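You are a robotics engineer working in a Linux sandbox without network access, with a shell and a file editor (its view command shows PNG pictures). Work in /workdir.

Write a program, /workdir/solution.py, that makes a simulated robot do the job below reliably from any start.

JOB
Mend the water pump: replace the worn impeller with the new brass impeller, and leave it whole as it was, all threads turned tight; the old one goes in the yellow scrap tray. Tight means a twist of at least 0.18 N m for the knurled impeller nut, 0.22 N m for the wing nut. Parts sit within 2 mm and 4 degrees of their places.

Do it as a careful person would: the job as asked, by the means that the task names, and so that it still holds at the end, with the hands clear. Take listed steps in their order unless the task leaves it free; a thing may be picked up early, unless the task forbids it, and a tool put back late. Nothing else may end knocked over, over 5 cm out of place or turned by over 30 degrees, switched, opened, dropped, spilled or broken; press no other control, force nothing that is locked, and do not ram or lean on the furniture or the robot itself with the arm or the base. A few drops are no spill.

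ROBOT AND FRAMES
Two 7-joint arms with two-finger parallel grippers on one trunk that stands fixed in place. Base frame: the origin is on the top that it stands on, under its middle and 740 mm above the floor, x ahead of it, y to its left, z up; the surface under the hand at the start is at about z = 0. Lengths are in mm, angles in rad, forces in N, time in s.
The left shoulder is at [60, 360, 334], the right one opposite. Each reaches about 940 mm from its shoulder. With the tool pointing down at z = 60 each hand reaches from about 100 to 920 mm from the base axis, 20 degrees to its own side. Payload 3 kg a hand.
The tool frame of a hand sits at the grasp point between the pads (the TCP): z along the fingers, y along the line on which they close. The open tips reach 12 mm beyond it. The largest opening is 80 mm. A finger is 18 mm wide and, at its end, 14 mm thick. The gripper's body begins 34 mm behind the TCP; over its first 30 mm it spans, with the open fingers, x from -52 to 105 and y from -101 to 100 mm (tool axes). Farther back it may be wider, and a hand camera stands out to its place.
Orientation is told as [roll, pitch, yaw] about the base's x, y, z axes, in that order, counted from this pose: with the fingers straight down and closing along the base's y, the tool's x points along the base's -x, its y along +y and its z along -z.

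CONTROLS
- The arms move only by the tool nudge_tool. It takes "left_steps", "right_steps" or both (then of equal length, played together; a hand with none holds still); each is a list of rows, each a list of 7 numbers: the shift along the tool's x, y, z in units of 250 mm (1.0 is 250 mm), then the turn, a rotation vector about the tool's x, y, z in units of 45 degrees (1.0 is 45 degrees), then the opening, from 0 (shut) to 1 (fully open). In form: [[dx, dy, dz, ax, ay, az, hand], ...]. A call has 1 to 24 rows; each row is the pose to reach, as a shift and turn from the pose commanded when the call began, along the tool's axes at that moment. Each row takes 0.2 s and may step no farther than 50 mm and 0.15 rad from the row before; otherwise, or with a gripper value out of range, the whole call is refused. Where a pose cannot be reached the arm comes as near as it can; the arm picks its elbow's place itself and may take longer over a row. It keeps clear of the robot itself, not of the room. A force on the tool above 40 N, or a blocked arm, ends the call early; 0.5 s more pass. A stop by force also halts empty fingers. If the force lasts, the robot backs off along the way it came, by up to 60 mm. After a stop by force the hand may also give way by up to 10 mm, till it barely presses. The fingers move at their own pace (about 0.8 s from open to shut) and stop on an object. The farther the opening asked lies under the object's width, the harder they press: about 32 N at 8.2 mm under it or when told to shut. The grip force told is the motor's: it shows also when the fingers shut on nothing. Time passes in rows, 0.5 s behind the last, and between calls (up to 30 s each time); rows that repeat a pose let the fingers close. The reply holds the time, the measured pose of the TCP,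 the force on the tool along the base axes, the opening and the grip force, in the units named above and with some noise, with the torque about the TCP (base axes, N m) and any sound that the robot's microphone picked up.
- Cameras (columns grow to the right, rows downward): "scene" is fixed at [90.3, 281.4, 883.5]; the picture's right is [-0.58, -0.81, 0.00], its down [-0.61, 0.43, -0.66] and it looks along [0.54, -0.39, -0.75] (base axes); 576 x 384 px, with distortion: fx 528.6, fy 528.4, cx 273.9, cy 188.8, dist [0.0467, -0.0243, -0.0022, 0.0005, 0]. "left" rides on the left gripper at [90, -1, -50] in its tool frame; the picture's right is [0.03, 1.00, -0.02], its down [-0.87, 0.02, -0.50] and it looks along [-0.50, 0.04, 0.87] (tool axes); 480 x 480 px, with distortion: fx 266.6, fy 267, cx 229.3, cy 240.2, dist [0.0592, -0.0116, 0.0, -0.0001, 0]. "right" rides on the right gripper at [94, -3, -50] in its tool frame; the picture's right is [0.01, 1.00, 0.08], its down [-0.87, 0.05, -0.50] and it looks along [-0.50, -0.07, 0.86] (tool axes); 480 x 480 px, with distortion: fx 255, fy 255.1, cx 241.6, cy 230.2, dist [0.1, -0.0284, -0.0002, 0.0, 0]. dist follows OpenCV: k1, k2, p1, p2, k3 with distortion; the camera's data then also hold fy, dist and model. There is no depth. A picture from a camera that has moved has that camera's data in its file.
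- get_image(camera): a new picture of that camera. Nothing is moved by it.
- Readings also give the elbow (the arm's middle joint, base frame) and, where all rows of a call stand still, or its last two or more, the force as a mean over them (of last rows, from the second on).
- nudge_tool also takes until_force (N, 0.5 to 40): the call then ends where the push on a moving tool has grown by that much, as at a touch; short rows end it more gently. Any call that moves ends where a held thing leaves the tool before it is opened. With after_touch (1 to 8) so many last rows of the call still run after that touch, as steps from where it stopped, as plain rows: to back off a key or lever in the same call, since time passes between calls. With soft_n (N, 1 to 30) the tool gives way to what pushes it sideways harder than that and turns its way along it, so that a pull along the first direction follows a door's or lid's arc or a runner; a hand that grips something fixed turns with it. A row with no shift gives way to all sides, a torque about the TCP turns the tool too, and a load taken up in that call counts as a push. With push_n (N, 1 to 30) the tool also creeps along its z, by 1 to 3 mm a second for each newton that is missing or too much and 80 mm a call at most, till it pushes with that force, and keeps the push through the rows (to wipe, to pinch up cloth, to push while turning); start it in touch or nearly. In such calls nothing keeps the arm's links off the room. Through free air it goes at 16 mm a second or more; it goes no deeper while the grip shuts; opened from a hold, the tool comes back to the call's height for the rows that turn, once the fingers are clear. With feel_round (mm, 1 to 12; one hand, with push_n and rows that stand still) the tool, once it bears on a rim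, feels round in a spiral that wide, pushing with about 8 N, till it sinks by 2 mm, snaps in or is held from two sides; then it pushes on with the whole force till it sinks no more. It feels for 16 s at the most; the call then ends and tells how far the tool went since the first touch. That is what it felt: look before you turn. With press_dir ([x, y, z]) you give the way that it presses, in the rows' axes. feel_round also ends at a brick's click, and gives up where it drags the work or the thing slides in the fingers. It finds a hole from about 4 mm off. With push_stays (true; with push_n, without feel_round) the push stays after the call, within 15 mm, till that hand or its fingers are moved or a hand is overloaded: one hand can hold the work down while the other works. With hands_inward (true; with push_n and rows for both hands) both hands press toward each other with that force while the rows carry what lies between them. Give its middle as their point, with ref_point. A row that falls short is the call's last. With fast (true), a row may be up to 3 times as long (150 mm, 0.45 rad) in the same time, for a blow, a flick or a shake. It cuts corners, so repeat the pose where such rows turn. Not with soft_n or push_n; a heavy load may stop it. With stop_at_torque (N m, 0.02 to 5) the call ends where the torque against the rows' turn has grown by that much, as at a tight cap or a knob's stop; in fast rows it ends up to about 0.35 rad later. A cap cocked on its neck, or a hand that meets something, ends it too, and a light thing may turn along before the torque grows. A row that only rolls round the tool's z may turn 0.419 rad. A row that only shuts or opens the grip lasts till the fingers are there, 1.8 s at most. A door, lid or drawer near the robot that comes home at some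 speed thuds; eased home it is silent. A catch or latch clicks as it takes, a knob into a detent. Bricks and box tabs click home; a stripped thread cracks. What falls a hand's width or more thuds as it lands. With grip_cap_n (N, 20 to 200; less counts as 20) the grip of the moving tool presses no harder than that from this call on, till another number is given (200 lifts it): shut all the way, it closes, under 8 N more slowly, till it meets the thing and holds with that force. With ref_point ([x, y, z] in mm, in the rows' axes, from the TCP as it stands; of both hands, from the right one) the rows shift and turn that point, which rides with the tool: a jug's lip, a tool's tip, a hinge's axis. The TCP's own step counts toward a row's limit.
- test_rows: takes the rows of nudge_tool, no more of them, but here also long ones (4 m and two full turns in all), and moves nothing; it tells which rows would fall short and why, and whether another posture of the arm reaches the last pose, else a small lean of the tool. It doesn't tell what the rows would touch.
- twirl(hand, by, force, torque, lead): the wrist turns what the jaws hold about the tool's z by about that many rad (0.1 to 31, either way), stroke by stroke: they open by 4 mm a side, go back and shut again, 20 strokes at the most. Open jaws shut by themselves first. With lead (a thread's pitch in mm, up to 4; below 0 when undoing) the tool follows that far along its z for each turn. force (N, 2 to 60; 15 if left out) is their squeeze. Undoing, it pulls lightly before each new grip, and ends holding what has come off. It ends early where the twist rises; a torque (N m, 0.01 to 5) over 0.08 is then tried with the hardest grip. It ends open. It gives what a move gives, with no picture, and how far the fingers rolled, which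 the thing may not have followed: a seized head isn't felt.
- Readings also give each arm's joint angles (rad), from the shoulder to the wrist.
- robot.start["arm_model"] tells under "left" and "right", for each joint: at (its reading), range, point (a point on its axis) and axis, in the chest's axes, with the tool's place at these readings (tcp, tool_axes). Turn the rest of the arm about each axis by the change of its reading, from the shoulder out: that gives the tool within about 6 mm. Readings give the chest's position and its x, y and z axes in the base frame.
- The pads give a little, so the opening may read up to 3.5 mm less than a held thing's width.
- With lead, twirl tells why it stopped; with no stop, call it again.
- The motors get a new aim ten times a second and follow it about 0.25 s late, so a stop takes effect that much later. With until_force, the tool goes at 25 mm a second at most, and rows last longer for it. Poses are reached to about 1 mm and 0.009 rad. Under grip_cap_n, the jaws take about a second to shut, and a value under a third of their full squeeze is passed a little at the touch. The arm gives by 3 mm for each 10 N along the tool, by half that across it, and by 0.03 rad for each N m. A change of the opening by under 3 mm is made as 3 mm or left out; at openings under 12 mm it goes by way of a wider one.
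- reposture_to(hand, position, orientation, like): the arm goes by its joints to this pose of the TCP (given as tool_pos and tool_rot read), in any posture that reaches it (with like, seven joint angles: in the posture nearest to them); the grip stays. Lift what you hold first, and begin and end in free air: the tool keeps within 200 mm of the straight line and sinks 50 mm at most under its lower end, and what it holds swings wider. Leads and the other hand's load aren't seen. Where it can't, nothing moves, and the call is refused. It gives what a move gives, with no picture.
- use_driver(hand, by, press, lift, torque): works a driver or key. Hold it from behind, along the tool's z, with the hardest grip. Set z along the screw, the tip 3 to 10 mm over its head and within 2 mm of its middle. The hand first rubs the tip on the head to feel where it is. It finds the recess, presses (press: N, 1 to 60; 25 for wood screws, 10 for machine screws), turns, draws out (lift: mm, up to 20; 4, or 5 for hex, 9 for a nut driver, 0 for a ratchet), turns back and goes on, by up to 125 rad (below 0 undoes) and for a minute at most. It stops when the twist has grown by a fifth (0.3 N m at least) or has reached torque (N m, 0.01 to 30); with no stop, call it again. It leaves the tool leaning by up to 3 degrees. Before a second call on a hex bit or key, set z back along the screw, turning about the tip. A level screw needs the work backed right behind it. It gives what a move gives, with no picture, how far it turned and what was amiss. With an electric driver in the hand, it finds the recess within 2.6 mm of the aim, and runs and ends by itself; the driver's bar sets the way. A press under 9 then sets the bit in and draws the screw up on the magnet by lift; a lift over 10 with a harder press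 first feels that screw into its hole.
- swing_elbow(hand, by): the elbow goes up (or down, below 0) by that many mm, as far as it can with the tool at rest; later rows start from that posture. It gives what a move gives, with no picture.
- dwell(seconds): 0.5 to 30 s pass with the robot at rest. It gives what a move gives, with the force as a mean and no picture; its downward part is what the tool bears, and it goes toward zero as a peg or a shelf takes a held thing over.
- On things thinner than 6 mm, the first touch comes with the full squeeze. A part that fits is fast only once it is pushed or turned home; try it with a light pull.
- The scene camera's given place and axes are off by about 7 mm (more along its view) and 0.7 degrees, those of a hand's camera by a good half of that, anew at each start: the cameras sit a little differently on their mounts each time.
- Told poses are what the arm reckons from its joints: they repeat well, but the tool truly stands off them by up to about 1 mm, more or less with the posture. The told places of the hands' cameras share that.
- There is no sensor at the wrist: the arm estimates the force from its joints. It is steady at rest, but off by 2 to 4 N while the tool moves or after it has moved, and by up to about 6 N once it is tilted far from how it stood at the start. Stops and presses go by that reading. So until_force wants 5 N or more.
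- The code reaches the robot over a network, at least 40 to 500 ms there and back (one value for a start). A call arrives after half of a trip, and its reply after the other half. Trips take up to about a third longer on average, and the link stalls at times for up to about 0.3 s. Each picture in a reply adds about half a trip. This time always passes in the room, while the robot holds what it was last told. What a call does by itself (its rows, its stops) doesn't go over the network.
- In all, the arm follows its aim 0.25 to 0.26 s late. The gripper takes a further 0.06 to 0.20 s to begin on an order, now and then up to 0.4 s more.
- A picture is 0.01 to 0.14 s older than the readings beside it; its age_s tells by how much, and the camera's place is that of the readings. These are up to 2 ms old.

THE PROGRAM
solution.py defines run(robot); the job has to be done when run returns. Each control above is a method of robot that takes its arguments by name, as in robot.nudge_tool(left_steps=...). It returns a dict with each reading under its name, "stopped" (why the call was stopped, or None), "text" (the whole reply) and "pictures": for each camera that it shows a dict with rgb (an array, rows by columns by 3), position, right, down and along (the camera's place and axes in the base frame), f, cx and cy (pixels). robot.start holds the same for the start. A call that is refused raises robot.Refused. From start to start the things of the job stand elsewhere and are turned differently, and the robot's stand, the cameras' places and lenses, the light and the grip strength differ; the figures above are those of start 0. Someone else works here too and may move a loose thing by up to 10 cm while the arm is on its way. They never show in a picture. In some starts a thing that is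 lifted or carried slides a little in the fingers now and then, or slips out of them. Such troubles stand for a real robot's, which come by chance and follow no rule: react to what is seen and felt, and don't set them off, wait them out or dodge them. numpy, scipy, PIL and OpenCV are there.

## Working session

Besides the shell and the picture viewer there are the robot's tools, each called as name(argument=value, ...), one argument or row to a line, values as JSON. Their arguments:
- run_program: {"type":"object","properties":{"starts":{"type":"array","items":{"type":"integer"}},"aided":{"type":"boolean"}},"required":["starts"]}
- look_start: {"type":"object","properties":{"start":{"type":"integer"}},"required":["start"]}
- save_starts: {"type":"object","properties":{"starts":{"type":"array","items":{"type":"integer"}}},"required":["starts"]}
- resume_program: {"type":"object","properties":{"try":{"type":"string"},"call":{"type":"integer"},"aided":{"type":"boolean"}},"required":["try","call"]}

Start 0 reads:
time_s: 0.0
left_tool_pos: [622.4, 201.0, 442.1]
left_tool_rot: [0.0, 0.0, 0.002]
left_force: [0.1, 0.1, 0.0]
left_moment: [-0.01, 0.0, 0.0]
left_width: 80.0
left_finger_force: 0.0
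left_joint angles: [0.175, 0.068, 0.105, 1.702, -0.007, 1.372, 0.281]
left_elbow: [160.0, 334.1, 644.0]
right_tool_pos: [574.3, -213.6, 369.2]
right_tool_rot: [0.002, 0.0, 0.0]
right_force: [0.0, 0.3, 0.0]
right_moment: [-0.03, 0.0, 0.01]
right_width: 80.0
right_finger_force: 0.1
right_joint angles: [0.173, -0.065, 0.103, 2.049, 0.009, 1.157, 0.271]
right_elbow: [119.0, -341.0, 655.0]
chest position: [0.0, -0.2, 334.1]
chest axes: [[1.0, 0.0, 0.0], [0.0, 1.0, 0.0], [0.0, 0.0, 1.0]]
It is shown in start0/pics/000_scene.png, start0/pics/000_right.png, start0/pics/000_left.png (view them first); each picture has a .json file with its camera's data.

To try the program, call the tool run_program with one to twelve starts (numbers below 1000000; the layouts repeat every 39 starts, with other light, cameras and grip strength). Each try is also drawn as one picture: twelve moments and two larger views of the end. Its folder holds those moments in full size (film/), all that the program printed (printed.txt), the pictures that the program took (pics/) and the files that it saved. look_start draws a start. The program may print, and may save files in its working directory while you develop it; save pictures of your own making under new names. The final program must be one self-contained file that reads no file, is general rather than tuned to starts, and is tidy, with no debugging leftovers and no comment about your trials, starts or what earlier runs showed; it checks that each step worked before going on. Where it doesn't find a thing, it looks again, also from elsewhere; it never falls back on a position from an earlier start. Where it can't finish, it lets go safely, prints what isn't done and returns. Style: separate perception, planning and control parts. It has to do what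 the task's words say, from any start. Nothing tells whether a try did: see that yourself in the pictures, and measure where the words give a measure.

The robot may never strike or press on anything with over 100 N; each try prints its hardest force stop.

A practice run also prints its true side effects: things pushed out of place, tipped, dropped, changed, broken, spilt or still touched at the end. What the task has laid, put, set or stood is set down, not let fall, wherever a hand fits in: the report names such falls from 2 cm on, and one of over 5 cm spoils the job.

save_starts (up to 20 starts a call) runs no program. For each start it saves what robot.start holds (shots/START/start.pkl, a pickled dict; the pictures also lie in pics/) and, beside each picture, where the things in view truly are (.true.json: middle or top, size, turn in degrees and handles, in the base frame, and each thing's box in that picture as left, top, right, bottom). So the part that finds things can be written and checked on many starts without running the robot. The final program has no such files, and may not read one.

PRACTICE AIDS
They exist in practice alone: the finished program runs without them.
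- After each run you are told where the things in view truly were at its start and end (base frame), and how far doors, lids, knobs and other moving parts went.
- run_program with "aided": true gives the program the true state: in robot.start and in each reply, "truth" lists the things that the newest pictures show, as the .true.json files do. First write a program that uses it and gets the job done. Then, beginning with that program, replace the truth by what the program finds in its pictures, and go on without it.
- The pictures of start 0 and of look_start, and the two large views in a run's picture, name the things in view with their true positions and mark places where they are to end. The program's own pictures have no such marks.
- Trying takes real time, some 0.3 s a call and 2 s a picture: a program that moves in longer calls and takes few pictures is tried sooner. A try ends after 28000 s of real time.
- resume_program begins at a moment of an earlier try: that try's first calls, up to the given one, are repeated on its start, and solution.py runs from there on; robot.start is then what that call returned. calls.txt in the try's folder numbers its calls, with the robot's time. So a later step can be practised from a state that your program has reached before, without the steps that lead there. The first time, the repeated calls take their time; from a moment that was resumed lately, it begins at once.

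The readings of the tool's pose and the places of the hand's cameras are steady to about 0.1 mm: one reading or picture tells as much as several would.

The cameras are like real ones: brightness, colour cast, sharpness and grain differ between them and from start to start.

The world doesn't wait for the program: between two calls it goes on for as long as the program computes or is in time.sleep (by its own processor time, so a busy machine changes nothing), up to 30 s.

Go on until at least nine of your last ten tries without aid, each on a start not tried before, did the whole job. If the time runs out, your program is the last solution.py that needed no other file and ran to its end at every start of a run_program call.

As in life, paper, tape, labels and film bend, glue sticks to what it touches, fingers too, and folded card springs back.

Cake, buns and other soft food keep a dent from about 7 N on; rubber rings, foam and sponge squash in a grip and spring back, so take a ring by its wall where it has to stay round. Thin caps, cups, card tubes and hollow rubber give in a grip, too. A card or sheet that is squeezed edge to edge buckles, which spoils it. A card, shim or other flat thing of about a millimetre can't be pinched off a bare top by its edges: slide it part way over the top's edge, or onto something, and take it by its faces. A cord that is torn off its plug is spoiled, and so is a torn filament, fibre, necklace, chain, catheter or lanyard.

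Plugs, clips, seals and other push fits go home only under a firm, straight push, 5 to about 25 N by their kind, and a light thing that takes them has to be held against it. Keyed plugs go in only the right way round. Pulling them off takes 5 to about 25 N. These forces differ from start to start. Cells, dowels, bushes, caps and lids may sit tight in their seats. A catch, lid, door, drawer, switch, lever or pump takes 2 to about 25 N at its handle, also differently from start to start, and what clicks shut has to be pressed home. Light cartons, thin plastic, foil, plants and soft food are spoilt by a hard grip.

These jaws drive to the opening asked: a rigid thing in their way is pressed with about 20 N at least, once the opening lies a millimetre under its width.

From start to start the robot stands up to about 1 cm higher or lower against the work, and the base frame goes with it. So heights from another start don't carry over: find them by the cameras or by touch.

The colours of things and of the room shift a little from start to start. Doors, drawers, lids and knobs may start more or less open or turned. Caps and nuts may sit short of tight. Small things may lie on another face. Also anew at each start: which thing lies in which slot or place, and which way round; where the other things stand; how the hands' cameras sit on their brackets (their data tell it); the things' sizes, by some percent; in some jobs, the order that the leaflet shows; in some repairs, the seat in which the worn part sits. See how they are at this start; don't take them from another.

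```bash
cd /workdir; ls -laR . | head -50; cat start0/pics/*.json; nproc; free -g; python3 -V
```

```text
.:
total 16
drwxr-xr-x  4 agent agent 4096 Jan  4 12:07 .
drwxr-xr-x 22 root  root  4096 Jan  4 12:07 ..
drwxr-xr-x  2 agent agent 4096 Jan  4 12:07 pics
drwxr-xr-x  3 agent agent 4096 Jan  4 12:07 start0

./pics:
total 8
drwxr-xr-x 2 agent agent 4096 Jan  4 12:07 .
drwxr-xr-x 4 agent agent 4096 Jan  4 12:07 ..

./start0:
total 12
drwxr-xr-x 3 agent agent 4096 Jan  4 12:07 .
drwxr-xr-x 4 agent agent 4096 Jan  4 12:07 ..
drwxr-xr-x 2 agent agent 4096 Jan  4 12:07 pics

./start0/pics:
total 1024
drwxr-xr-x 2 agent agent   4096 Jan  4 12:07 .
drwxr-xr-x 3 agent agent   4096 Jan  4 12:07 ..
-rw-r--r-- 1 agent agent    271 Jan  1  1970 000_left.json
-rw-r--r-- 1 agent agent 385153 Jan  1  1970 000_left.png
-rw-r--r-- 1 agent agent    271 Jan  1  1970 000_right.json
-rw-r--r-- 1 agent agent 323299 Jan  1  1970 000_right.png
-rw-r--r-- 1 agent agent    273 Jan  1  1970 000_scene.json
-rw-r--r-- 1 agent agent 311386 Jan  1  1970 000_scene.png
{"position": [532.2, 200.2, 491.4], "right": [-0.0322, 0.9993, 0.0229], "down": [0.8678, 0.0165, 0.4966], "along": [0.4959, 0.0359, -0.8676], "f": 266.6, "cx": 229.3, "cy": 240.2, "fy": 267.0, "dist": [0.0592, -0.0116, 0.0, -0.0001, 0], "model": "radial", "age_s": 0.027}{"position": [481.5, -218.5, 419.7], "right": [-0.0075, 0.9966, -0.0825], "down": [0.8664, 0.0477, 0.4971], "along": [0.4994, -0.0678, -0.8637], "f": 255.0, "cx": 241.6, "cy": 230.2, "fy": 255.1, "dist": [0.1, -0.0284, -0.0002, 0.0, 0], "model": "radial", "age_s": 0.026}{"position": [90.3, 281.4, 883.5], "right": [-0.5814, -0.8136, 0.0], "down": [-0.6088, 0.435, -0.6634], "along": [0.5398, -0.3857, -0.7483], "f": 528.6, "cx": 273.9, "cy": 188.8, "fy": 528.4, "dist": [0.0467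, -0.0243, -0.0022, 0.0005, 0], "model": "radial", "age_s": 0.071}2
               total        used        free      shared  buff/cache   available
Mem:               3           0           3           0           0           3
Swap:              0           0           0
Python 3.13.15
```

View /workdir/start0/pics/000_scene.png

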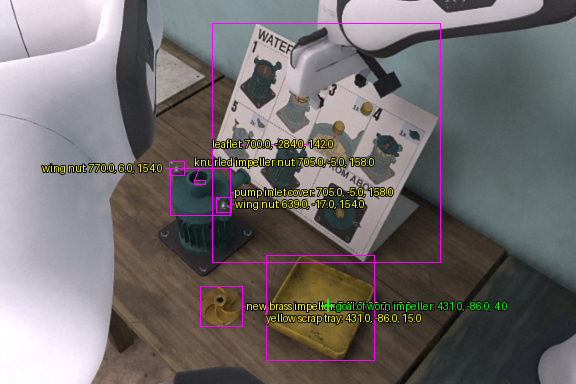

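View /workdir/start0/pics/000_right.png

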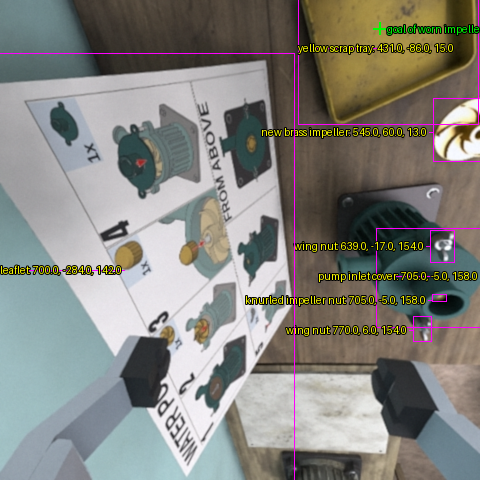

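View /workdir/start0/pics/000_left.png

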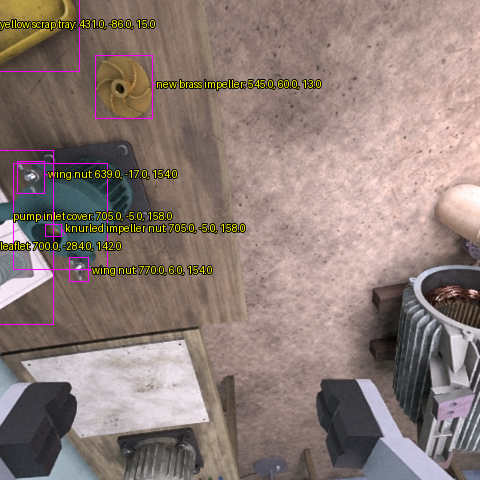

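save_starts(
  starts=[0,1,2,3,4,5,6,7,8,9,10,11,12,13,14,15,16,17,18,19],
)

```text
shots/0: start.pkl, pics/000_scene.true.json, pics/000_right.true.json, pics/000_left.true.json
shots/1: start.pkl, pics/000_scene.true.json, pics/000_right.true.json, pics/000_left.true.json
shots/2: start.pkl, pics/000_scene.true.json, pics/000_right.true.json, pics/000_left.true.json
shots/3: start.pkl, pics/000_scene.true.json, pics/000_right.true.json, pics/000_left.true.json
shots/4: start.pkl, pics/000_scene.true.json, pics/000_right.true.json, pics/000_left.true.json
shots/5: start.pkl, pics/000_scene.true.json, pics/000_right.true.json, pics/000_left.true.json
shots/6: start.pkl, pics/000_scene.true.json, pics/000_right.true.json, pics/000_left.true.json
shots/7: start.pkl, pics/000_scene.true.json, pics/000_right.true.json, pics/000_left.true.json
shots/8: start.pkl, pics/000_scene.true.json, pics/000_right.true.json, pics/000_left.true.json
shots/9: start.pkl, pics/000_scene.true.json, pics/000_right.true.json, pics/000_left.true.json
shots/10: start.pkl, pics/000_scene.true.json, pics/000_right.true.json, pics/000_left.true.json
shots/11: start.pkl, pics/000_scene.true.json, pics/000_right.true.json, pics/000_left.true.json
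shots/12: start.pkl, pics/000_scene.true.json, pics/000_right.true.json, pics/000_left.true.json
shots/13: start.pkl, pics/000_scene.true.json, pics/000_right.true.json, pics/000_left.true.json
shots/14: start.pkl, pics/000_scene.true.json, pics/000_right.true.json, pics/000_left.true.json
shots/15: start.pkl, pics/000_scene.true.json, pics/000_right.true.json, pics/000_left.true.json
shots/16: start.pkl, pics/000_scene.true.json, pics/000_right.true.json, pics/000_left.true.json
shots/17: start.pkl, pics/000_scene.true.json, pics/000_right.true.json, pics/000_left.true.json
shots/18: start.pkl, pics/000_scene.true.json, pics/000_right.true.json, pics/000_left.true.json
shots/19: start.pkl, pics/000_scene.true.json, pics/000_right.true.json, pics/000_left.true.json
```

```bash
cd /workdir; ls -R shots | head -30; cat shots/0/pics/*true.json
```

```text
shots:
0
1
10
11
12
13
14
15
16
17
18
19
2
3
4
5
6
7
8
9

shots/0:
pics
start.pkl

shots/0/pics:
000_left.json
000_left.png
000_left.true.json
{"time_s": 0.0, "things": [{"name": "new brass impeller", "centre": [545.0, 60.0, 13.0], "size": [81.0, 81.0, 26.0], "yaw": 98.0, "tilt": 0, "foot_top_z": [0.0, 26.0], "box": [95, 55, 152, 118]}, {"name": "pump inlet cover", "centre": [705.0, -5.0, 158.0], "size": [156.0, 113.0, 46.0], "yaw": -170.0, "tilt": 0, "foot_top_z": [135.0, 181.0], "box": [13, 163, 107, 269]}, {"name": "knurled impeller nut", "centre": [705.0, -5.0, 158.0], "size": [24.0, 24.0, 19.0], "yaw": -170.0, "tilt": 0, "foot_top_z": [148.0, 167.0], "box": [45, 224, 61, 236]}, {"name": "wing nut", "centre": [770.0, 6.0, 154.0], "size": [37.0, 16.0, 19.0], "yaw": -170.0, "tilt": 0, "foot_top_z": [144.0, 164.0], "box": [69, 257, 88, 281]}, {"name": "wing nut", "centre": [639.0, -17.0, 154.0], "size": [37.0, 16.0, 19.0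], "yaw": -170.0, "tilt": 0, "foot_top_z": [144.0, 164.0], "box": [17, 161, 44, 193]}, {"name": "pan", "top": [431.0, -86.0, 4.0], "size": [151.0, 151.0], "yaw": -154.0}, {"name": "leaflet", "centre": [700.0, -284.0, 142.0], "size": [450.0, 206.0, 284.0], "yaw": -169.0, "tilt": 0, "foot_top_z": [0.0, 284.0], "box": [-24, 150, 53, 324]}, {"name": "yellow scrap tray", "centre": [431.0, -86.0, 15.0], "size": [157.0, 157.0, 31.0], "yaw": -154.0, "tilt": 0, "foot_top_z": [0.0, 30.0], "box": [-30, -19, 79, 71]}]}{"time_s": 0.0, "things": [{"name": "new brass impeller", "centre": [545.0, 60.0, 13.0], "size": [81.0, 81.0, 26.0], "yaw": 98.0, "tilt": 0, "foot_top_z": [0.0, 26.0], "box": [433, 98, 495, 161]}, {"name": "pump inlet cover", "centre": [705.0, -5.0, 158.0], "size": [156.0, 113.0, 46.0], "yaw": -170.0, "tilt": 0, "foot_top_z": [135.0, 181.0], "box": [376, 228, 484, 327]}, {"name": "knurled impeller nut", "centre": [705.0, -5.0, 158.0], "size": [24.0, 24.0, 19.0], "yaw": -170.0, "tilt": 0, "foot_top_z": [148.0, 167.0], "box": [432, 294, 446, 301]}, {"name": "wing nut", "centre": [770.0, 6.0, 154.0], "size": [37.0, 16.0, 19.0], "yaw": -170.0, "tilt": 0, "foot_top_z": [144.0, 164.0], "box": [413, 316, 431, 341]}, {"name": "wing nut", "centre": [639.0, -17.0, 154.0], "size": [37.0, 16.0, 19.0], "yaw": -170.0, "tilt": 0, "foot_top_z": [144.0, 164.0], "box": [430, 230, 454, 262]}, {"name": "pan", "top": [431.0, -86.0, 4.0], "size": [151.0, 151.0], "yaw": -154.0}, {"name": "leaflet", "centre": [700.0, -284.0, 142.0], "size": [450.0, 206.0, 284.0], "yaw": -169.0, "tilt": 0, "foot_top_z": [0.0, 284.0], "box": [-15, 53, 294, 482]}, {"name": "yellow scrap tray", "centre": [431.0, -86.0, 15.0], "size": [157.0, 157.0, 31.0], "yaw": -154.0, "tilt": 0, "foot_top_z": [0.0, 30.0], "box":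 [298, -26, 478, 124]}]}{"time_s": 0.0, "things": [{"name": "new brass impeller", "centre": [545.0, 60.0, 13.0], "size": [81.0, 81.0, 26.0], "yaw": 98.0, "tilt": 0, "foot_top_z": [0.0, 26.0], "box": [200, 286, 242, 326]}, {"name": "pump inlet cover", "centre": [705.0, -5.0, 158.0], "size": [156.0, 113.0, 46.0], "yaw": -170.0, "tilt": 0, "foot_top_z": [135.0, 181.0], "box": [170, 168, 230, 215]}, {"name": "knurled impeller nut", "centre": [705.0, -5.0, 158.0], "size": [24.0, 24.0, 19.0], "yaw": -170.0, "tilt": 0, "foot_top_z": [148.0, 167.0], "box": [194, 180, 205, 184]}, {"name": "wing nut", "centre": [770.0, 6.0, 154.0], "size": [37.0, 16.0, 19.0], "yaw": -170.0, "tilt": 0, "foot_top_z": [144.0, 164.0], "box": [169, 161, 184, 175]}, {"name": "wing nut", "centre": [639.0, -17.0, 154.0], "size": [37.0, 16.0, 19.0], "yaw": -170.0, "tilt": 0, "foot_top_z": [144.0, 164.0], "box": [216, 197, 231, 212]}, {"name": "pan", "top": [431.0, -86.0, 4.0], "size": [151.0, 151.0], "yaw": -154.0}, {"name": "leaflet", "centre": [700.0, -284.0, 142.0], "size": [450.0, 206.0, 284.0], "yaw": -169.0, "tilt": 0, "foot_top_z": [0.0, 284.0], "box": [212, 23, 440, 262]}, {"name": "yellow scrap tray", "centre": [431.0, -86.0, 15.0], "size": [157.0, 157.0, 31.0], "yaw": -154.0, "tilt": 0, "foot_top_z": [0.0, 30.0], "box": [266, 255, 374, 360]}]}
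```

save_starts(
  starts=[20,21,22,23,24,25,26,27,28,29,30,31,32,33,34,35,36,37,38,39],
)

```text
shots/20: start.pkl, pics/000_scene.true.json, pics/000_right.true.json, pics/000_left.true.json
shots/21: start.pkl, pics/000_scene.true.json, pics/000_right.true.json, pics/000_left.true.json
shots/22: start.pkl, pics/000_scene.true.json, pics/000_right.true.json, pics/000_left.true.json
shots/23: start.pkl, pics/000_scene.true.json, pics/000_right.true.json, pics/000_left.true.json
shots/24: start.pkl, pics/000_scene.true.json, pics/000_right.true.json, pics/000_left.true.json
shots/25: start.pkl, pics/000_scene.true.json, pics/000_right.true.json, pics/000_left.true.json
shots/26: start.pkl, pics/000_scene.true.json, pics/000_right.true.json, pics/000_left.true.json
shots/27: start.pkl, pics/000_scene.true.json, pics/000_right.true.json, pics/000_left.true.json
shots/28: start.pkl, pics/000_scene.true.json, pics/000_right.true.json, pics/000_left.true.json
shots/29: start.pkl, pics/000_scene.true.json, pics/000_right.true.json, pics/000_left.true.json
shots/30: start.pkl, pics/000_scene.true.json, pics/000_right.true.json, pics/000_left.true.json
shots/31: start.pkl, pics/000_scene.true.json, pics/000_right.true.json, pics/000_left.true.json
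shots/32: start.pkl, pics/000_scene.true.json, pics/000_right.true.json, pics/000_left.true.json
shots/33: start.pkl, pics/000_scene.true.json, pics/000_right.true.json, pics/000_left.true.json
shots/34: start.pkl, pics/000_scene.true.json, pics/000_right.true.json, pics/000_left.true.json
shots/35: start.pkl, pics/000_scene.true.json, pics/000_right.true.json, pics/000_left.true.json
shots/36: start.pkl, pics/000_scene.true.json, pics/000_right.true.json, pics/000_left.true.json
shots/37: start.pkl, pics/000_scene.true.json, pics/000_right.true.json, pics/000_left.true.json
shots/38: start.pkl, pics/000_scene.true.json, pics/000_right.true.json, pics/000_left.true.json
shots/39: start.pkl, pics/000_scene.true.json, pics/000_right.true.json, pics/000_left.true.json
```

```bash
cd /workdir; mkdir -p dev; cat > dev/summ.py <<'E'
import json,glob,pickle
for s in range(40):
    th={}
    for c in ['scene','left','right']:
        for t in json.load(open(f'shots/{s}/pics/000_{c}.true.json'))['things']:
            k=(t['name'],tuple(t.get('centre',t.get('top'))))
            th.setdefault(k,[t,''])[1]+=c[0]
    st=pickle.load(open(f'shots/{s}/start.pkl','rb'))
    print('==',s, st['left_tool_pos'],st['right_tool_pos'],st['pictures']['scene']['position'])
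    for k,(t,c) in sorted(th.items()):
        if t['name'] in('pan',): continue
        print('   ',k[0][:16].ljust(16),k[1],t['size'],t['yaw'],t.get('tilt'),t.get('foot_top_z'),c)
E
python3 dev/summ.py | head -170; python3 -c "
import pickle
s=pickle.load(open('shots/0/start.pkl','rb'))
for k,v in s.items():
    if k!='pictures': print(k,v)
print({k:(v if k!='rgb' else v.shape) for k,v in s['pictures']['left'].items()})
"; pip list 2>/dev/null
```

```text
== 0 [622.4, 201.0, 442.1] [574.3, -213.6, 369.2] [ 90.3 281.4 883.5]
    knurled impeller (705.0, -5.0, 158.0) [24.0, 24.0, 19.0] -170.0 0 [148.0, 167.0] slr
    leaflet          (700.0, -284.0, 142.0) [450.0, 206.0, 284.0] -169.0 0 [0.0, 284.0] slr
    new brass impell (545.0, 60.0, 13.0) [81.0, 81.0, 26.0] 98.0 0 [0.0, 26.0] slr
    pump inlet cover (705.0, -5.0, 158.0) [156.0, 113.0, 46.0] -170.0 0 [135.0, 181.0] slr
    wing nut         (639.0, -17.0, 154.0) [37.0, 16.0, 19.0] -170.0 0 [144.0, 164.0] slr
    wing nut         (770.0, 6.0, 154.0) [37.0, 16.0, 19.0] -170.0 0 [144.0, 164.0] slr
    yellow scrap tra (431.0, -86.0, 15.0) [157.0, 157.0, 31.0] -154.0 0 [0.0, 30.0] slr
== 1 [533.1, 110.3, 475.0] [470.9, -323.1, 410.0] [ 13.5 144.1 885.6]
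    knurled impeller (704.0, -174.0, 173.0) [27.0, 27.0, 21.0] 148.0 0 [162.0, 184.0] slr
    leaflet          (704.0, -451.0, 114.0) [393.0, 180.0, 248.0] -176.0 0 [-10.0, 238.0] slr
    new brass impell (357.0, -73.0, 5.0) [92.0, 92.0, 30.0] -156.0 0 [-10.0, 20.0] slr
    pump inlet cover (704.0, -174.0, 171.0) [178.0, 129.0, 53.0] -178.0 0 [145.0, 197.0] slr
    wing nut         (628.0, -177.0, 166.0) [43.0, 18.0, 22.0] -178.0 0 [155.0, 177.0] slr
    wing nut         (780.0, -171.0, 167.0) [43.0, 18.0, 22.0] -65.0 0 [156.0, 178.0] slr
    yellow scrap tra (432.0, -258.0, 6.0) [155.0, 155.0, 31.0] 167.0 0 [-10.0, 22.0] slr
== 2 [566.0, 242.0, 449.1] [625.2, -285.6, 451.7] [-86.6 215.3 833.8]
    knurled impeller (722.0, -37.0, 148.0) [23.0, 23.0, 19.0] -99.0 0 [139.0, 158.0] slr
    leaflet          (856.0, -308.0, 116.0) [397.0, 182.0, 251.0] -175.0 0 [-10.0, 241.0] slr
    new brass impell (663.0, 116.0, 3.0) [80.0, 80.0, 26.0] 20.0 0 [-10.0, 16.0] slr
    pump inlet cover (722.0, -37.0, 147.0) [155.0, 112.0, 46.0] -172.0 0 [125.0, 170.0] slr
    wing nut         (656.0, -46.0, 145.0) [37.0, 16.0, 19.0] 37.0 0 [136.0, 155.0] slr
    wing nut         (787.0, -28.0, 145.0) [37.0, 16.0, 19.0] -142.0 0 [135.0, 154.0] slr
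== 3 [588.0, 220.5, 459.6] [536.0, -277.9, 384.7] [1105.9  246.5  908.3]
    knurled impeller (719.0, -71.0, 159.0) [25.0, 25.0, 20.0] -59.0 0 [149.0, 169.0] slr
    leaflet          (798.0, -276.0, 119.0) [401.0, 184.0, 253.0] -174.0 0 [-7.0, 246.0] slr
    new brass impell (769.0, 87.0, 6.0) [85.0, 85.0, 28.0] -75.0 0 [-7.0, 20.0] slr
    pump inlet cover (719.0, -71.0, 158.0) [163.0, 118.0, 48.0] -168.0 0 [134.0, 182.0] slr
    wing nut         (651.0, -86.0, 155.0) [39.0, 17.0, 20.0] -167.0 0 [145.0, 165.0] slr
    wing nut         (787.0, -56.0, 156.0) [39.0, 17.0, 20.0] 120.0 0 [146.0, 166.0] slr
    yellow scrap tra (434.0, -82.0, 7.0) [150.0, 150.0, 28.0] 149.0 0 [-7.0, 21.0] slr
== 4 [478.5, 80.6, 390.9] [544.8, -332.5, 466.8] [999.8 317.7 920.4]
    knurled impeller (685.0, -92.0, 175.0) [26.0, 26.0, 21.0] 10.0 0 [165.0, 186.0] slr
    new brass impell (359.0, -50.0, 13.0) [90.0, 90.0, 29.0] -98.0 0 [-2.0, 28.0] slr
    pump inlet cover (685.0, -92.0, 175.0) [174.0, 126.0, 51.0] -171.0 0 [149.0, 201.0] slr
    wing nut         (612.0, -103.0, 171.0) [42.0, 18.0, 22.0] -171.0 0 [160.0, 181.0] slr
    wing nut         (759.0, -80.0, 173.0) [42.0, 18.0, 22.0] 72.0 0 [162.0, 184.0] slr
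== 5 [410.2, 417.5, 410.8] [554.1, 3.6, 425.1] [918.4 915.5 878. ]
    knurled impeller (757.0, 337.0, 172.0) [26.0, 26.0, 21.0] -145.0 0 [161.0, 182.0] slr
    new brass impell (562.0, 323.0, 11.0) [90.0, 90.0, 29.0] 83.0 0 [-4.0, 25.0] slr
    pump inlet cover (757.0, 337.0, 172.0) [174.0, 126.0, 51.0] -145.0 0 [147.0, 198.0] slr
    wing nut         (696.0, 295.0, 168.0) [42.0, 18.0, 22.0] -145.0 0 [157.0, 179.0] slr
    wing nut         (818.0, 380.0, 169.0) [42.0, 18.0, 22.0] 118.0 0 [158.0, 180.0] slr
    yellow scrap tra (574.0, 99.0, 11.0) [148.0, 148.0, 29.0] -127.0 0 [-4.0, 25.0] slr
== 6 [599.6, 213.1, 408.4] [459.4, -290.5, 474.2] [958.  554.2 863.5]
    knurled impeller (705.0, -71.0, 173.0) [27.0, 27.0, 21.0] 7.0 0 [162.0, 183.0] slr
    new brass impell (457.0, 12.0, 7.0) [92.0, 92.0, 30.0] 57.0 0 [-8.0, 22.0] slr
    pump inlet cover (705.0, -71.0, 172.0) [178.0, 129.0, 53.0] -173.0 0 [146.0, 199.0] slr
    wing nut         (630.0, -80.0, 168.0) [43.0, 18.0, 22.0] -173.0 0 [157.0, 179.0] slr
    wing nut         (781.0, -62.0, 170.0) [43.0, 18.0, 22.0] -42.0 0 [159.0, 181.0] slr
== 7 [482.4, 236.6, 460.0] [603.9, -226.6, 436.4] [1224.5  517.1 1231.9]
    knurled impeller (714.0, 52.0, 170.0) [26.0, 26.0, 21.0] -166.0 0 [159.0, 180.0] slr
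    leaflet          (816.0, -214.0, 121.0) [407.0, 187.0, 257.0] -170.0 0 [-7.0, 250.0] slr
    new brass impell (473.0, 116.0, 7.0) [91.0, 91.0, 30.0] -10.0 0 [-7.0, 22.0] slr
    pump inlet cover (714.0, 52.0, 170.0) [175.0, 127.0, 52.0] -166.0 0 [145.0, 196.0] slr
    wing nut         (642.0, 34.0, 168.0) [42.0, 18.0, 22.0] -77.0 0 [157.0, 178.0] slr
    wing nut         (787.0, 71.0, 168.0) [42.0, 18.0, 22.0] 65.0 0 [157.0, 179.0] slr
== 8 [484.9, 214.5, 463.2] [496.3, -168.1, 430.2] [ 64.  148.4 857.2]
    knurled impeller (739.0, -4.0, 170.0) [26.0, 26.0, 21.0] -100.0 0 [160.0, 180.0] slr
    new brass impell (471.0, 48.0, 11.0) [88.0, 88.0, 29.0] -100.0 0 [-4.0, 25.0] slr
    pump inlet cover (739.0, -4.0, 169.0) [170.0, 123.0, 50.0] -170.0 0 [144.0, 194.0] slr
    wing nut         (667.0, -17.0, 167.0) [41.0, 17.0, 21.0] 91.0 0 [156.0, 178.0] slr
    wing nut         (811.0, 9.0, 166.0) [41.0, 17.0, 21.0] 138.0 0 [155.0, 176.0] slr
    yellow scrap tra (552.0, -94.0, 12.0) [156.0, 156.0, 32.0] -176.0 0 [-4.0, 28.0] slr
== 9 [684.5, 138.7, 378.0] [566.0, -296.8, 396.9] [1340.8  424.6 1134.5]
    knurled impeller (706.0, -111.0, 163.0) [26.0, 26.0, 21.0] 5.0 0 [153.0, 174.0] slr
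    leaflet          (779.0, -361.0, 117.0) [402.0, 184.0, 254.0] -174.0 0 [-10.0, 244.0] slr
    new brass impell (453.0, -13.0, 4.0) [88.0, 88.0, 29.0] -28.0 0 [-10.0, 19.0] slr
    pump inlet cover (706.0, -111.0, 163.0) [171.0, 123.0, 50.0] -177.0 0 [138.0, 188.0] slr
    wing nut         (633.0, -115.0, 160.0) [41.0, 17.0, 21.0] 132.0 0 [149.0, 171.0] slr
    wing nut         (779.0, -107.0, 159.0) [41.0, 17.0, 21.0] -177.0 0 [148.0, 169.0] slr
    yellow scrap tra (383.0, -200.0, 6.0) [156.0, 156.0, 32.0] -176.0 0 [-10.0, 22.0] slr
== 10 [474.9, 253.4, 355.0] [537.5, -172.8, 442.6] [949.4 408.6 948.9]
    knurled impeller (712.0, 17.0, 152.0) [24.0, 24.0, 19.0] -167.0 0 [143.0, 162.0] slr
    new brass impell (507.0, 29.0, 7.0) [81.0, 81.0, 26.0] 72.0 0 [-6.0, 20.0] slr
    pump inlet cover (712.0, 17.0, 153.0) [157.0, 113.0, 46.0] -167.0 0 [130.0, 176.0] slr
    wing nut         (647.0, 2.0, 150.0) [38.0, 16.0, 19.0] -7.0 0 [141.0, 160.0] slr
    wing nut         (778.0, 33.0, 150.0) [38.0, 16.0, 19.0] -135.0 0 [140.0, 160.0] slr
== 11 [651.8, 219.2, 390.3] [576.7, -333.4, 410.5] [1087.5  306.8  808.2]
    knurled impeller (712.0, -21.0, 179.0) [27.0, 27.0, 22.0] -33.0 0 [168.0, 190.0] slr
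    leaflet          (761.0, -296.0, 140.0) [453.0, 208.0, 286.0] -168.0 0 [-3.0, 283.0] slr
    new brass impell (569.0, -4.0, 12.0) [93.0, 93.0, 30.0] 179.0 0 [-3.0, 27.0] slr
    pump inlet cover (712.0, -21.0, 179.0) [179.0, 130.0, 53.0] -167.0 0 [153.0, 206.0] slr
    wing nut         (638.0, -39.0, 176.0) [43.0, 18.0, 22.0] 125.0 0 [165.0, 187.0] slr
    wing nut         (787.0, -4.0, 175.0) [43.0, 18.0, 22.0] -167.0 0 [164.0, 186.0] slr
== 12 [517.5, -43.7, 414.9] [454.1, -470.9, 362.5] [1119.2   39.9  790. ]
    knurled impeller (615.0, -292.0, 157.0) [24.0, 24.0, 19.0] 172.0 0 [147.0, 167.0] slr
    leaflet          (569.0, -562.0, 132.0) [439.0, 201.0, 277.0] 175.0 0 [-6.0, 271.0] slr
    new brass impell (420.0, -165.0, 7.0) [84.0, 84.0, 27.0] 85.0 0 [-6.0, 21.0] slr
    pump inlet cover (615.0, -292.0, 158.0) [162.0, 117.0, 48.0] 172.0 0 [134.0, 181.0] slr
    wing nut         (546.0, -283.0, 154.0) [39.0, 17.0, 20.0] 172.0 0 [143.0, 164.0] slr
    wing nut         (683.0, -302.0, 155.0) [39.0, 17.0, 20.0] 25.0 0 [145.0, 165.0] slr
    yellow scrap tra (320.0, -337.0, 9.0) [142.0, 142.0, 32.0] -178.0 0 [-6.0, 25.0] slr
== 13 [534.2, 98.3, 427.7] [403.2, -333.5, 389.5] [1724.7  484.4 1182.7]
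    knurled impeller (681.0, -153.0, 170.0) [27.0, 27.0, 21.0] -178.0 0 [159.0, 180.0] slr
    leaflet          (606.0, -432.0, 134.0) [452.0, 207.0, 286.0] -179.0 0 [-9.0, 276.0] slr
    new brass impell (661.0, 7.0, 6.0) [92.0, 92.0, 30.0] -18.0 0 [-9.0, 21.0] slr
    pump inlet cover (681.0, -153.0, 170.0) [177.0, 128.0, 52.0] -178.0 0 [144.0, 196.0] slr
    wing nut         (606.0, -155.0, 167.0) [42.0, 18.0, 22.0] 114.0 0 [156.0, 178.0] slr
    wing nut         (757.0, -151.0, 166.0) [42.0, 18.0, 22.0] -178.0 0 [155.0, 177.0] slr
    yellow scrap tra (398.0, -169.0, 6.0) [161.0, 161.0, 30.0] -165.0 0 [-9.0, 21.0] slr
== 14 [485.0, 4.8, 463.4] [461.6, -427.5, 407.8] [ 621.1   43.6 1091.5]
    knurled impeller (614.0, -257.0, 179.0) [27.0, 27.0, 21.0] 164.0 0 [169.0, 190.0] slr
    leaflet          (663.0, -516.0, 137.0) [440.0, 202.0, 278.0] -180.0 0 [-2.0, 276.0] slr
    new brass impell (513.0, -112.0, 13.0) [91.0, 91.0, 30.0] 175.0 0 [-2.0, 28.0] slr
    pump inlet cover (614.0, -257.0, 177.0) [176.0, 128.0, 52.0] 178.0 0 [151.0, 203.0] slr
    wing nut         (539.0, -255.0, 173.0) [42.0, 18.0, 22.0] 178.0 0 [162.0, 184.0] slr
    wing nut         (690.0, -260.0, 173.0) [42.0, 18.0, 22.0] 178.0 0 [162.0, 184.0] slr
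== 15 [570.4, 192.3, 457.4] [506.1, -302.4, 464.3] [1177.6  197.8  781.2]
    knurled impeller (617.0, -107.0, 178.0) [26.0, 26.0, 21.0] -57.0 0 [167.0, 188.0] slr
    leaflet          (665.0, -373.0, 131.0) [417.0, 191.0, 264.0] -173.0 0 [0.0, 263.0] slr
    new brass impell (471.0, 21.0, 14.0) [91.0, 91.0, 30.0] -13.0 0 [0.0, 29.0] slr
    pump inlet cover (617.0, -107.0, 178.0) [176.0, 127.0, 52.0] -179.0 0 [152.0, 204.0] slr
    wing nut         (542.0, -109.0, 174.0) [42.0, 18.0, 22.0] 49.0 0 [163.0, 185.0] slr
    wing nut         (692.0, -105.0, 174.0) [42.0, 18.0, 22.0] -83.0 0 [163.0, 185.0] slr
== 16 [556.8, 94.3, 481.8] [460.8, -332.8, 444.1] [1140.9   34.5  783.3]
    knurled impeller (607.0, -156.0, 174.0) [26.0, 26.0, 21.0] 150.0 0 [164.0, 185.0] slr
    leaflet          (549.0, -431.0, 142.0) [452.0, 207.0, 285.0] 176.0 0 [-1.0, 284.0] slr
    new brass impell (449.0, -65.0, 14.0) [89.0, 89.0, 29.0] 99.0 0 [-1.0, 28.0] slr
    pump inlet cover (607.0, -156.0, 174.0) [172.0, 124.0, 51.0] 176.0 0 [148.0, 199.0] slr
    wing nut         (534.0, -151.0, 171.0) [41.0, 18.0, 21.0] 31.0 0 [161.0, 182.0] slr
    wing nut         (680.0, -161.0, 171.0) [41.0, 18.0, 21.0] -78.0 0 [160.0, 182.0] slr
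== 17 [443.0, 489.3, 425.6] [520.1, 34.5, 459.9] [909.4 902.7 934.6]
    knurled impeller (763.0, 354.0, 160.0) [24.0, 24.0, 19.0] -145.0 0 [150.0, 169.0] slr
    new brass impell (520.0, 326.0, 10.0) [83.0, 83.0, 27.0] -15.0 0 [-3.0, 24.0] slr
    pump inlet cover (763.0, 354.0, 160.0) [161.0, 116.0, 47.0] -145.0 0 [136.0, 184.0] slr
    wing nut         (707.0, 315.0, 157.0) [38.0, 16.0, 20.0] 119.0 0 [147.0, 167.0] slr
    wing nut         (820.0, 394.0, 157.0) [38.0, 16.0, 20.0] -150.0 0 [147.0, 167.0] slr
== 18 [567.0, 62.3, 368.3] [443.9, -387.4, 405.8] [1103.6  225.2 1194. ]
    knurled impeller (646.0, -198.0, 149.0) [23.0, 23.0, 18.0] 178.0 0 [140.0, 159.0] slr
    leaflet          (551.0, -475.0, 132.0) [436.0, 200.0, 275.0] 178.0 0 [-6.0, 270.0] slr
    new brass impell (554.0, -81.0, 7.0) [79.0, 79.0, 26.0] 93.0 0 [-6.0, 20.0] slr
    pump inlet cover (646.0, -198.0, 150.0) [153.0, 111.0, 45.0] 178.0 0 [127.0, 172.0] slr
    wing nut         (581.0, -195.0, 147.0) [37.0, 16.0, 19.0] -126.0 0 [138.0, 157.0] slr
    wing nut         (712.0, -201.0, 146.0) [37.0, 16.0, 19.0] -89.0 0 [137.0, 156.0] slr
    yellow scrap tra (367.0, -218.0, 11.0) [162.0, 162.0, 32.0] 173.0 0 [-6.0, 27.0] slr
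== 19 [577.2, -11.9, 422.8] [381.8, -436.0, 461.5] [1365.7  210.6 1038.1]
    knurled impeller (644.0, -238.0, 155.0) [24.0, 24.0, 19.0] -131.0 0 [146.0, 165.0] slr
    new brass impell (507.0, -145.0, 7.0) [82.0, 82.0, 27.0] -12.0 0 [-7.0, 20.0] slr
    pump inlet cover (644.0, -238.0, 154.0) [159.0, 115.0, 47.0] 176.0 0 [131.0, 178.0] slr
    wing nut         (576.0, -233.0, 150.0) [38.0, 16.0, 20.0] 176.0 0 [140.0, 160.0] slr
    wing nut         (711.0, -243.0, 150.0) [38.0, 16.0, 20.0] 176.0 0 [140.0, 160.0] slr
== 20 [484.0, 36.8, 459.2] [401.4, -407.6, 406.7] [1136.4  -16.4  736.5]
    knurled impeller (617.0, -260.0, 152.0) [23.0, 23.0, 18.0] 179.0 0 [143.0, 161.0] slr
    leaflet          (527.0, -540.0, 131.0) [426.0, 195.0, 269.0] 177.0 0 [-3.0, 266.0] slr
    new brass impell (463.0, -134.0, 10.0) [79.0, 79.0, 26.0] 53.0 0 [-3.0, 23.0] slr
    pump inlet cover (617.0, -260.0, 152.0) [153.0, 111.0, 45.0] 179.0 0 [130.0, 175.0] slr
    wing nut         (551.0, -258.0, 149.0) [37.0, 16.0, 19.0] 179.0 0 [139.0, 158.0] slr
    wing nut         (682.0, -261.0, 150.0) [37.0, 16.0, 19.0] -108.0 0 [140.0, 159.0] slr
== 21 [577.4, 17.4, 414.9] [501.1, -420.7, 380.4] [1109.6   39.1  791.3]
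    knurled impeller (677.0, -209.0, 168.0) [25.0, 25.0, 20.0] 178.0 0 [158.0, 178.0] slr
    leaflet          (561.0, -420.0, 143.0) [454.0, 208.0, 287.0] 177.0 0 [0.0, 286.0] slr
    new brass impell (648.0, -46.0, 14.0) [86.0, 86.0, 28.0] 137.0 0 [0.0, 28.0] slr
    pump inlet cover (677.0, -209.0, 168.0) [166.0, 120.0, 49.0] 178.0 0 [144.0, 193.0] slr
    wing nut         (606.0, -207.0, 164.0) [40.0, 17.0, 21.0] 178.0 0 [154.0, 175.0] slr
    wing nut         (749.0, -211.0, 164.0) [40.0, 17.0, 21.0] 178.0 0 [154.0, 175.0] slr
== 22 [625.9, 158.7, 433.5] [522.8, -355.3, 408.1] [1535.6  347.8 1066.5]
    knurled impeller (720.0, -116.0, 153.0) [23.0, 23.0, 19.0] 97.0 0 [143.0, 162.0] slr
    new brass impell (569.0, -40.0, 6.0) [81.0, 81.0, 26.0] 95.0 0 [-7.0, 19.0] slr
    pump inlet cover (720.0, -116.0, 151.0) [156.0, 113.0, 46.0] -178.0 0 [128.0, 174.0] slr
    wing nut         (653.0, -119.0, 149.0) [37.0, 16.0, 19.0] 113.0 0 [139.0, 159.0] slr
    wing nut         (786.0, -114.0, 147.0) [37.0, 16.0, 19.0] -178.0 0 [137.0, 157.0] slr
    yellow scrap tra (456.0, -325.0, 7.0) [159.0, 159.0, 30.0] 174.0 0 [-7.0, 22.0] slr
== 23 [494.4, 417.9, 387.3] [407.5, -51.2, 458.0] [ 575.1  497.5 1031.7]
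    knurled impeller (768.0, 231.0, 151.0) [24.0, 24.0, 19.0] -150.0 0 [142.0, 161.0] slr
    new brass impell (577.0, 289.0, 3.0) [82.0, 82.0, 27.0] 83.0 0 [-10.0, 17.0] slr
    pump inlet cover (768.0, 231.0, 152.0) [159.0, 115.0, 47.0] -150.0 0 [128.0, 175.0] slr
    wing nut         (709.0, 197.0, 149.0) [38.0, 16.0, 20.0] -161.0 0 [139.0, 159.0] slr
    wing nut         (827.0, 265.0, 149.0) [38.0, 16.0, 20.0] -95.0 0 [139.0, 159.0] slr
== 24 [484.8, -18.0, 447.1] [454.6, -375.3, 469.3] [1280.1   47.7  663.8]
stopped None
text time_s: 0.0
left_tool_pos: [622.4, 201.0, 442.1]
left_tool_rot: [0.0, 0.0, 0.002]
left_force: [0.1, 0.1, 0.0]
left_moment: [-0.01, 0.0, 0.0]
left_width: 80.0
left_finger_force: 0.0
left_joint angles: [0.175, 0.068, 0.105, 1.702, -0.007, 1.372, 0.281]
left_elbow: [160.0, 334.1, 644.0]
right_tool_pos: [574.3, -213.6, 369.2]
right_tool_rot: [0.002, 0.0, 0.0]
right_force: [0.0, 0.3, 0.0]
right_moment: [-0.03, 0.0, 0.01]
right_width: 80.0
right_finger_force: 0.1
right_joint angles: [0.173, -0.065, 0.103, 2.049, 0.009, 1.157, 0.271]
right_elbow: [119.0, -341.0, 655.0]
chest position: [0.0, -0.2, 334.1]
chest axes: [[1.0, 0.0, 0.0], [0.0, 1.0, 0.0], [0.0, 0.0, 1.0]]
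time_s 0.0
left_tool_pos [622.4, 201.0, 442.1]
left_tool_rot [0.0, 0.0, 0.002]
left_force [0.1, 0.1, 0.0]
left_moment [-0.01, 0.0, 0.0]
left_width 80.0
left_finger_force 0.0
left_joint angles [0.175, 0.068, 0.105, 1.702, -0.007, 1.372, 0.281]
left_elbow [160.0, 334.1, 644.0]
right_tool_pos [574.3, -213.6, 369.2]
right_tool_rot [0.002, 0.0, 0.0]
right_force [0.0, 0.3, 0.0]
right_moment [-0.03, 0.0, 0.01]
right_width 80.0
right_finger_force 0.1
right_joint angles [0.173, -0.065, 0.103, 2.049, 0.009, 1.157, 0.271]
right_elbow [119.0, -341.0, 655.0]
chest position [0.0, -0.2, 334.1]
chest axes [[1.0, 0.0, 0.0], [0.0, 1.0, 0.0], [0.0, 0.0, 1.0]]
arm_model {'left': {'at': [0.17418, 0.06754, 0.10507, 1.7017, -0.00698, 1.372, 0.28187], 'range': [[-2.86234, 2.86234], [-1.72788, 1.72788], [-2.86234, 2.86234], [0.10472, 3.03687], [-2.86234, 2.86234], [-0.57596, 3.12414], [-3.64774, 2.07694]], 'point': [[60.0, 360.0, 0.0], [60.0, 360.0, 0.0], [81.0, 356.3, 315.3], [160.1, 333.6, 309.8], [537.7, 225.4, 315.1], [537.7, 225.4, 315.1], [622.3, 201.0, 208.1]], 'axis': [[0.0, 0.0, -1.0], [0.1734, 0.9849, 0.0], [-0.0665, 0.0117, -0.9977], [0.2755, 0.9613, -0.0071], [-0.9421, 0.2714, 0.1968], [0.2768, 0.9609, -0.0002], [-0.0007, 0.0004, 1.0]], 'slides': [False, False, False, False, False, False, False], 'tcp': [622.4, 201.0, 108.1], 'tool_axes': [[-1.0, -0.0013, -0.0007], [-0.0013, 1.0, -0.0004], [0.0007, -0.0004, -1.0]]}, 'right': {'at': [0.17209, -0.06528, 0.10228, 2.04832, 0.0082, 1.15768, 0.27018], 'range': [[-2.86234, 2.86234], [-1.72788, 1.72788], [-2.86234, 2.86234], [0.10472, 3.03687], [-2.86234, 2.86234], [-0.57596, 3.12414], [-3.64774, 2.07694]], 'point': [[60.0, -360.0, 0.0], [60.0, -360.0, 0.0], [39.7, -363.5, 315.4], [118.9, -341.2, 320.7], [489.6, -237.6, 242.3], [489.6, -237.6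, 242.3], [574.4, -213.9, 135.3]], 'axis': [[0.0, 0.0, 1.0], [-0.1712, 0.9852, 0.0], [-0.0643, -0.0112, 0.9979], [-0.2706, 0.9627, -0.0067], [0.8826, 0.2453, -0.4011], [-0.2674, 0.9636, 0.0009], [0.0002, 0.001, -1.0]], 'slides': [False, False, False, False, False, False, False], 'tcp': [574.4, -213.8, 35.3], 'tool_axes': [[-1.0, -0.0005, -0.0002], [-0.0005, 1.0, 0.001], [0.0002, 0.001, -1.0]]}}
{'position': array([532.2, 200.2, 491.4]), 'right': array([-0.0322,  0.9993,  0.0229]), 'down': array([0.8678, 0.0165, 0.4966]), 'along': array([ 0.4959,  0.0359, -0.8676]), 'f': 266.6, 'cx': 229.3, 'cy': 240.2, 'fy': 267.0, 'dist': array([ 0.0592, -0.0116,  0.    , -0.0001,  0.    ]), 'model': 'radial', 'age_s': 0.027, 'rgb': (480, 480, 3)}Traceback (most recent call last):
  File "/workdir/dev/summ.py", line 12, in <module>
    print('   ',k[0][:16].ljust(16),k[1],t['size'],t['yaw'],t.get('tilt'),t.get('foot_top_z'),c)
    ~~~~~^^^^^^^^^^^^^^^^^^^^^^^^^^^^^^^^^^^^^^^^^^^^^^^^^^^^^^^^^^^^^^^^^^^^^^^^^^^^^^^^^^^^^^^
BrokenPipeError: [Errno 32] Broken pipe
```

```bash
cd /workdir; cat > dev/summ.py <<'E'
import json,glob,pickle,numpy as np
for s in range(40):
    th={}
    for c in ['scene','left','right']:
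        for t in json.load(open(f'shots/{s}/pics/000_{c}.true.json'))['things']:
            th[t['name']]=t
    st=pickle.load(open(f'shots/{s}/start.pkl','rb'))
    c=th['pump inlet cover']; 
    f=lambda n: (str([int(v) for v in th[n]['centre'][:2]])+' y%d'%th[n]['yaw']+' t%d'%th[n]['tilt']) if n in th else '-'
    print(s,'P',f('pump inlet cover'),int(c['size'][0]),'I',f('new brass impeller'),'T',f('yellow scrap tray'),'L',f('leaflet'),[k for k in th if k not in('pump inlet cover','new brass impeller','yellow scrap tray','leaflet','pan','wing nut','knurled impeller nut')])
E
python3 dev/summ.py; python3 - <<'E'
from PIL import Image
for k in range(2):
    W=Image.new('RGB',(5*384,4*256))
    for i in range(20):
        W.paste(Image.open(f'/workdir/shots/{k*20+i}/pics/000_scene.png').resize((384,256)),((i%5)*384,(i//5)*256))
    W.save(f'/workdir/dev/scenes{k}.png')
import importlib
for m in ['cv2','scipy','numpy','torch','sklearn','matplotlib','numba','mujoco','skimage']:
    try: print(m, importlib.import_module(m).__version__)
    except Exception as e: print(m,'no')
E
which gcc cc g++
```

```text
0 P [705, -5] y-170 t0 156 I [545, 60] y98 t0 T [431, -86] y-154 t0 L [700, -284] y-169 t0 []
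1 P [704, -174] y-178 t0 178 I [357, -73] y-156 t0 T [432, -258] y167 t0 L [704, -451] y-176 t0 []
2 P [722, -37] y-172 t0 155 I [663, 116] y20 t0 T - L [856, -308] y-175 t0 []
3 P [719, -71] y-168 t0 163 I [769, 87] y-75 t0 T [434, -82] y149 t0 L [798, -276] y-174 t0 []
4 P [685, -92] y-171 t0 174 I [359, -50] y-98 t0 T - L - []
5 P [757, 337] y-145 t0 174 I [562, 323] y83 t0 T [574, 99] y-127 t0 L - []
6 P [705, -71] y-173 t0 178 I [457, 12] y57 t0 T - L - []
7 P [714, 52] y-166 t0 175 I [473, 116] y-10 t0 T - L [816, -214] y-170 t0 []
8 P [739, -4] y-170 t0 170 I [471, 48] y-100 t0 T [552, -94] y-176 t0 L - []
9 P [706, -111] y-177 t0 171 I [453, -13] y-28 t0 T [383, -200] y-176 t0 L [779, -361] y-174 t0 []
10 P [712, 17] y-167 t0 157 I [507, 29] y72 t0 T - L - []
11 P [712, -21] y-167 t0 179 I [569, -4] y179 t0 T - L [761, -296] y-168 t0 []
12 P [615, -292] y172 t0 162 I [420, -165] y85 t0 T [320, -337] y-178 t0 L [569, -562] y175 t0 []
13 P [681, -153] y-178 t0 177 I [661, 7] y-18 t0 T [398, -169] y-165 t0 L [606, -432] y-179 t0 []
14 P [614, -257] y178 t0 176 I [513, -112] y175 t0 T - L [663, -516] y-180 t0 []
15 P [617, -107] y-179 t0 176 I [471, 21] y-13 t0 T - L [665, -373] y-173 t0 []
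16 P [607, -156] y176 t0 172 I [449, -65] y99 t0 T - L [549, -431] y176 t0 []
17 P [763, 354] y-145 t0 161 I [520, 326] y-15 t0 T - L - []
18 P [646, -198] y178 t0 153 I [554, -81] y93 t0 T [367, -218] y173 t0 L [551, -475] y178 t0 []
19 P [644, -238] y176 t0 159 I [507, -145] y-12 t0 T - L - []
20 P [617, -260] y179 t0 153 I [463, -134] y53 t0 T - L [527, -540] y177 t0 []
21 P [677, -209] y178 t0 166 I [648, -46] y137 t0 T - L [561, -420] y177 t0 []
22 P [720, -116] y-178 t0 156 I [569, -40] y95 t0 T [456, -325] y174 t0 L - []
23 P [768, 231] y-150 t0 159 I [577, 289] y83 t0 T - L - []
24 P [649, -245] y179 t0 167 I [512, -145] y16 t0 T - L [633, -514] y178 t0 []
25 P [738, -57] y-166 t0 172 I [632, 55] y-35 t0 T [447, -146] y-142 t0 L [785, -339] y-169 t0 []
26 P [732, -46] y-173 t0 178 I [489, 51] y-109 t0 T - L [734, -324] y-173 t0 []
27 P [754, 374] y-144 t0 157 I [565, 377] y121 t0 T - L - []
28 P [746, 279] y-148 t0 164 I [464, 222] y110 t0 T - L - []
29 P [648, -254] y176 t0 178 I [344, -108] y149 t0 T [363, -287] y-178 t0 L [676, -520] y172 t0 []
30 P [768, 289] y-149 t0 165 I [553, 308] y-23 t0 T [531, 109] y-157 t0 L - []
31 P [712, -7] y-168 t0 172 I [509, 81] y108 t0 T [449, -174] y164 t0 L [822, -190] y-161 t0 []
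32 P [183, 42] y-97 t0 159 I [13, -146] y-71 t0 T [242, -232] y-83 t0 L [448, 88] y-96 t0 []
33 P [624, -244] y176 t0 160 I [555, -108] y144 t0 T [413, -267] y29 t0 L [544, -525] y175 t0 []
34 P [725, -21] y-171 t0 180 I [521, 56] y-33 t0 T - L [815, -252] y-173 t0 []
35 P [643, -222] y-177 t0 166 I [341, -84] y-5 t0 T [432, -234] y-167 t0 L [615, -504] y-176 t0 []
36 P [662, -223] y177 t0 172 I [403, -75] y-6 t0 T [352, -297] y146 t0 L [670, -486] y178 t0 []
37 P [621, -195] y-178 t0 170 I [441, -98] y10 t0 T [377, -335] y-157 t0 L - []
38 P [643, -246] y175 t0 166 I [388, -126] y-49 t0 T [336, -287] y173 t0 L [698, -473] y162 t0 []
39 P [705, -5] y-170 t0 156 I [545, 60] y98 t0 T - L [700, -284] y-169 t0 []
cv2 4.12.0
scipy 1.16.1
numpy 2.3.5
torch no
sklearn no
matplotlib no
numba no
mujoco 3.10.0
skimage nowhich: no gcc in (/usr/local/sbin:/usr/local/bin:/usr/sbin:/usr/bin:/sbin:/bin)
which: no cc in (/usr/local/sbin:/usr/local/bin:/usr/sbin:/usr/bin:/sbin:/bin)
which: no g++ in (/usr/local/sbin:/usr/local/bin:/usr/sbin:/usr/bin:/sbin:/bin)
```

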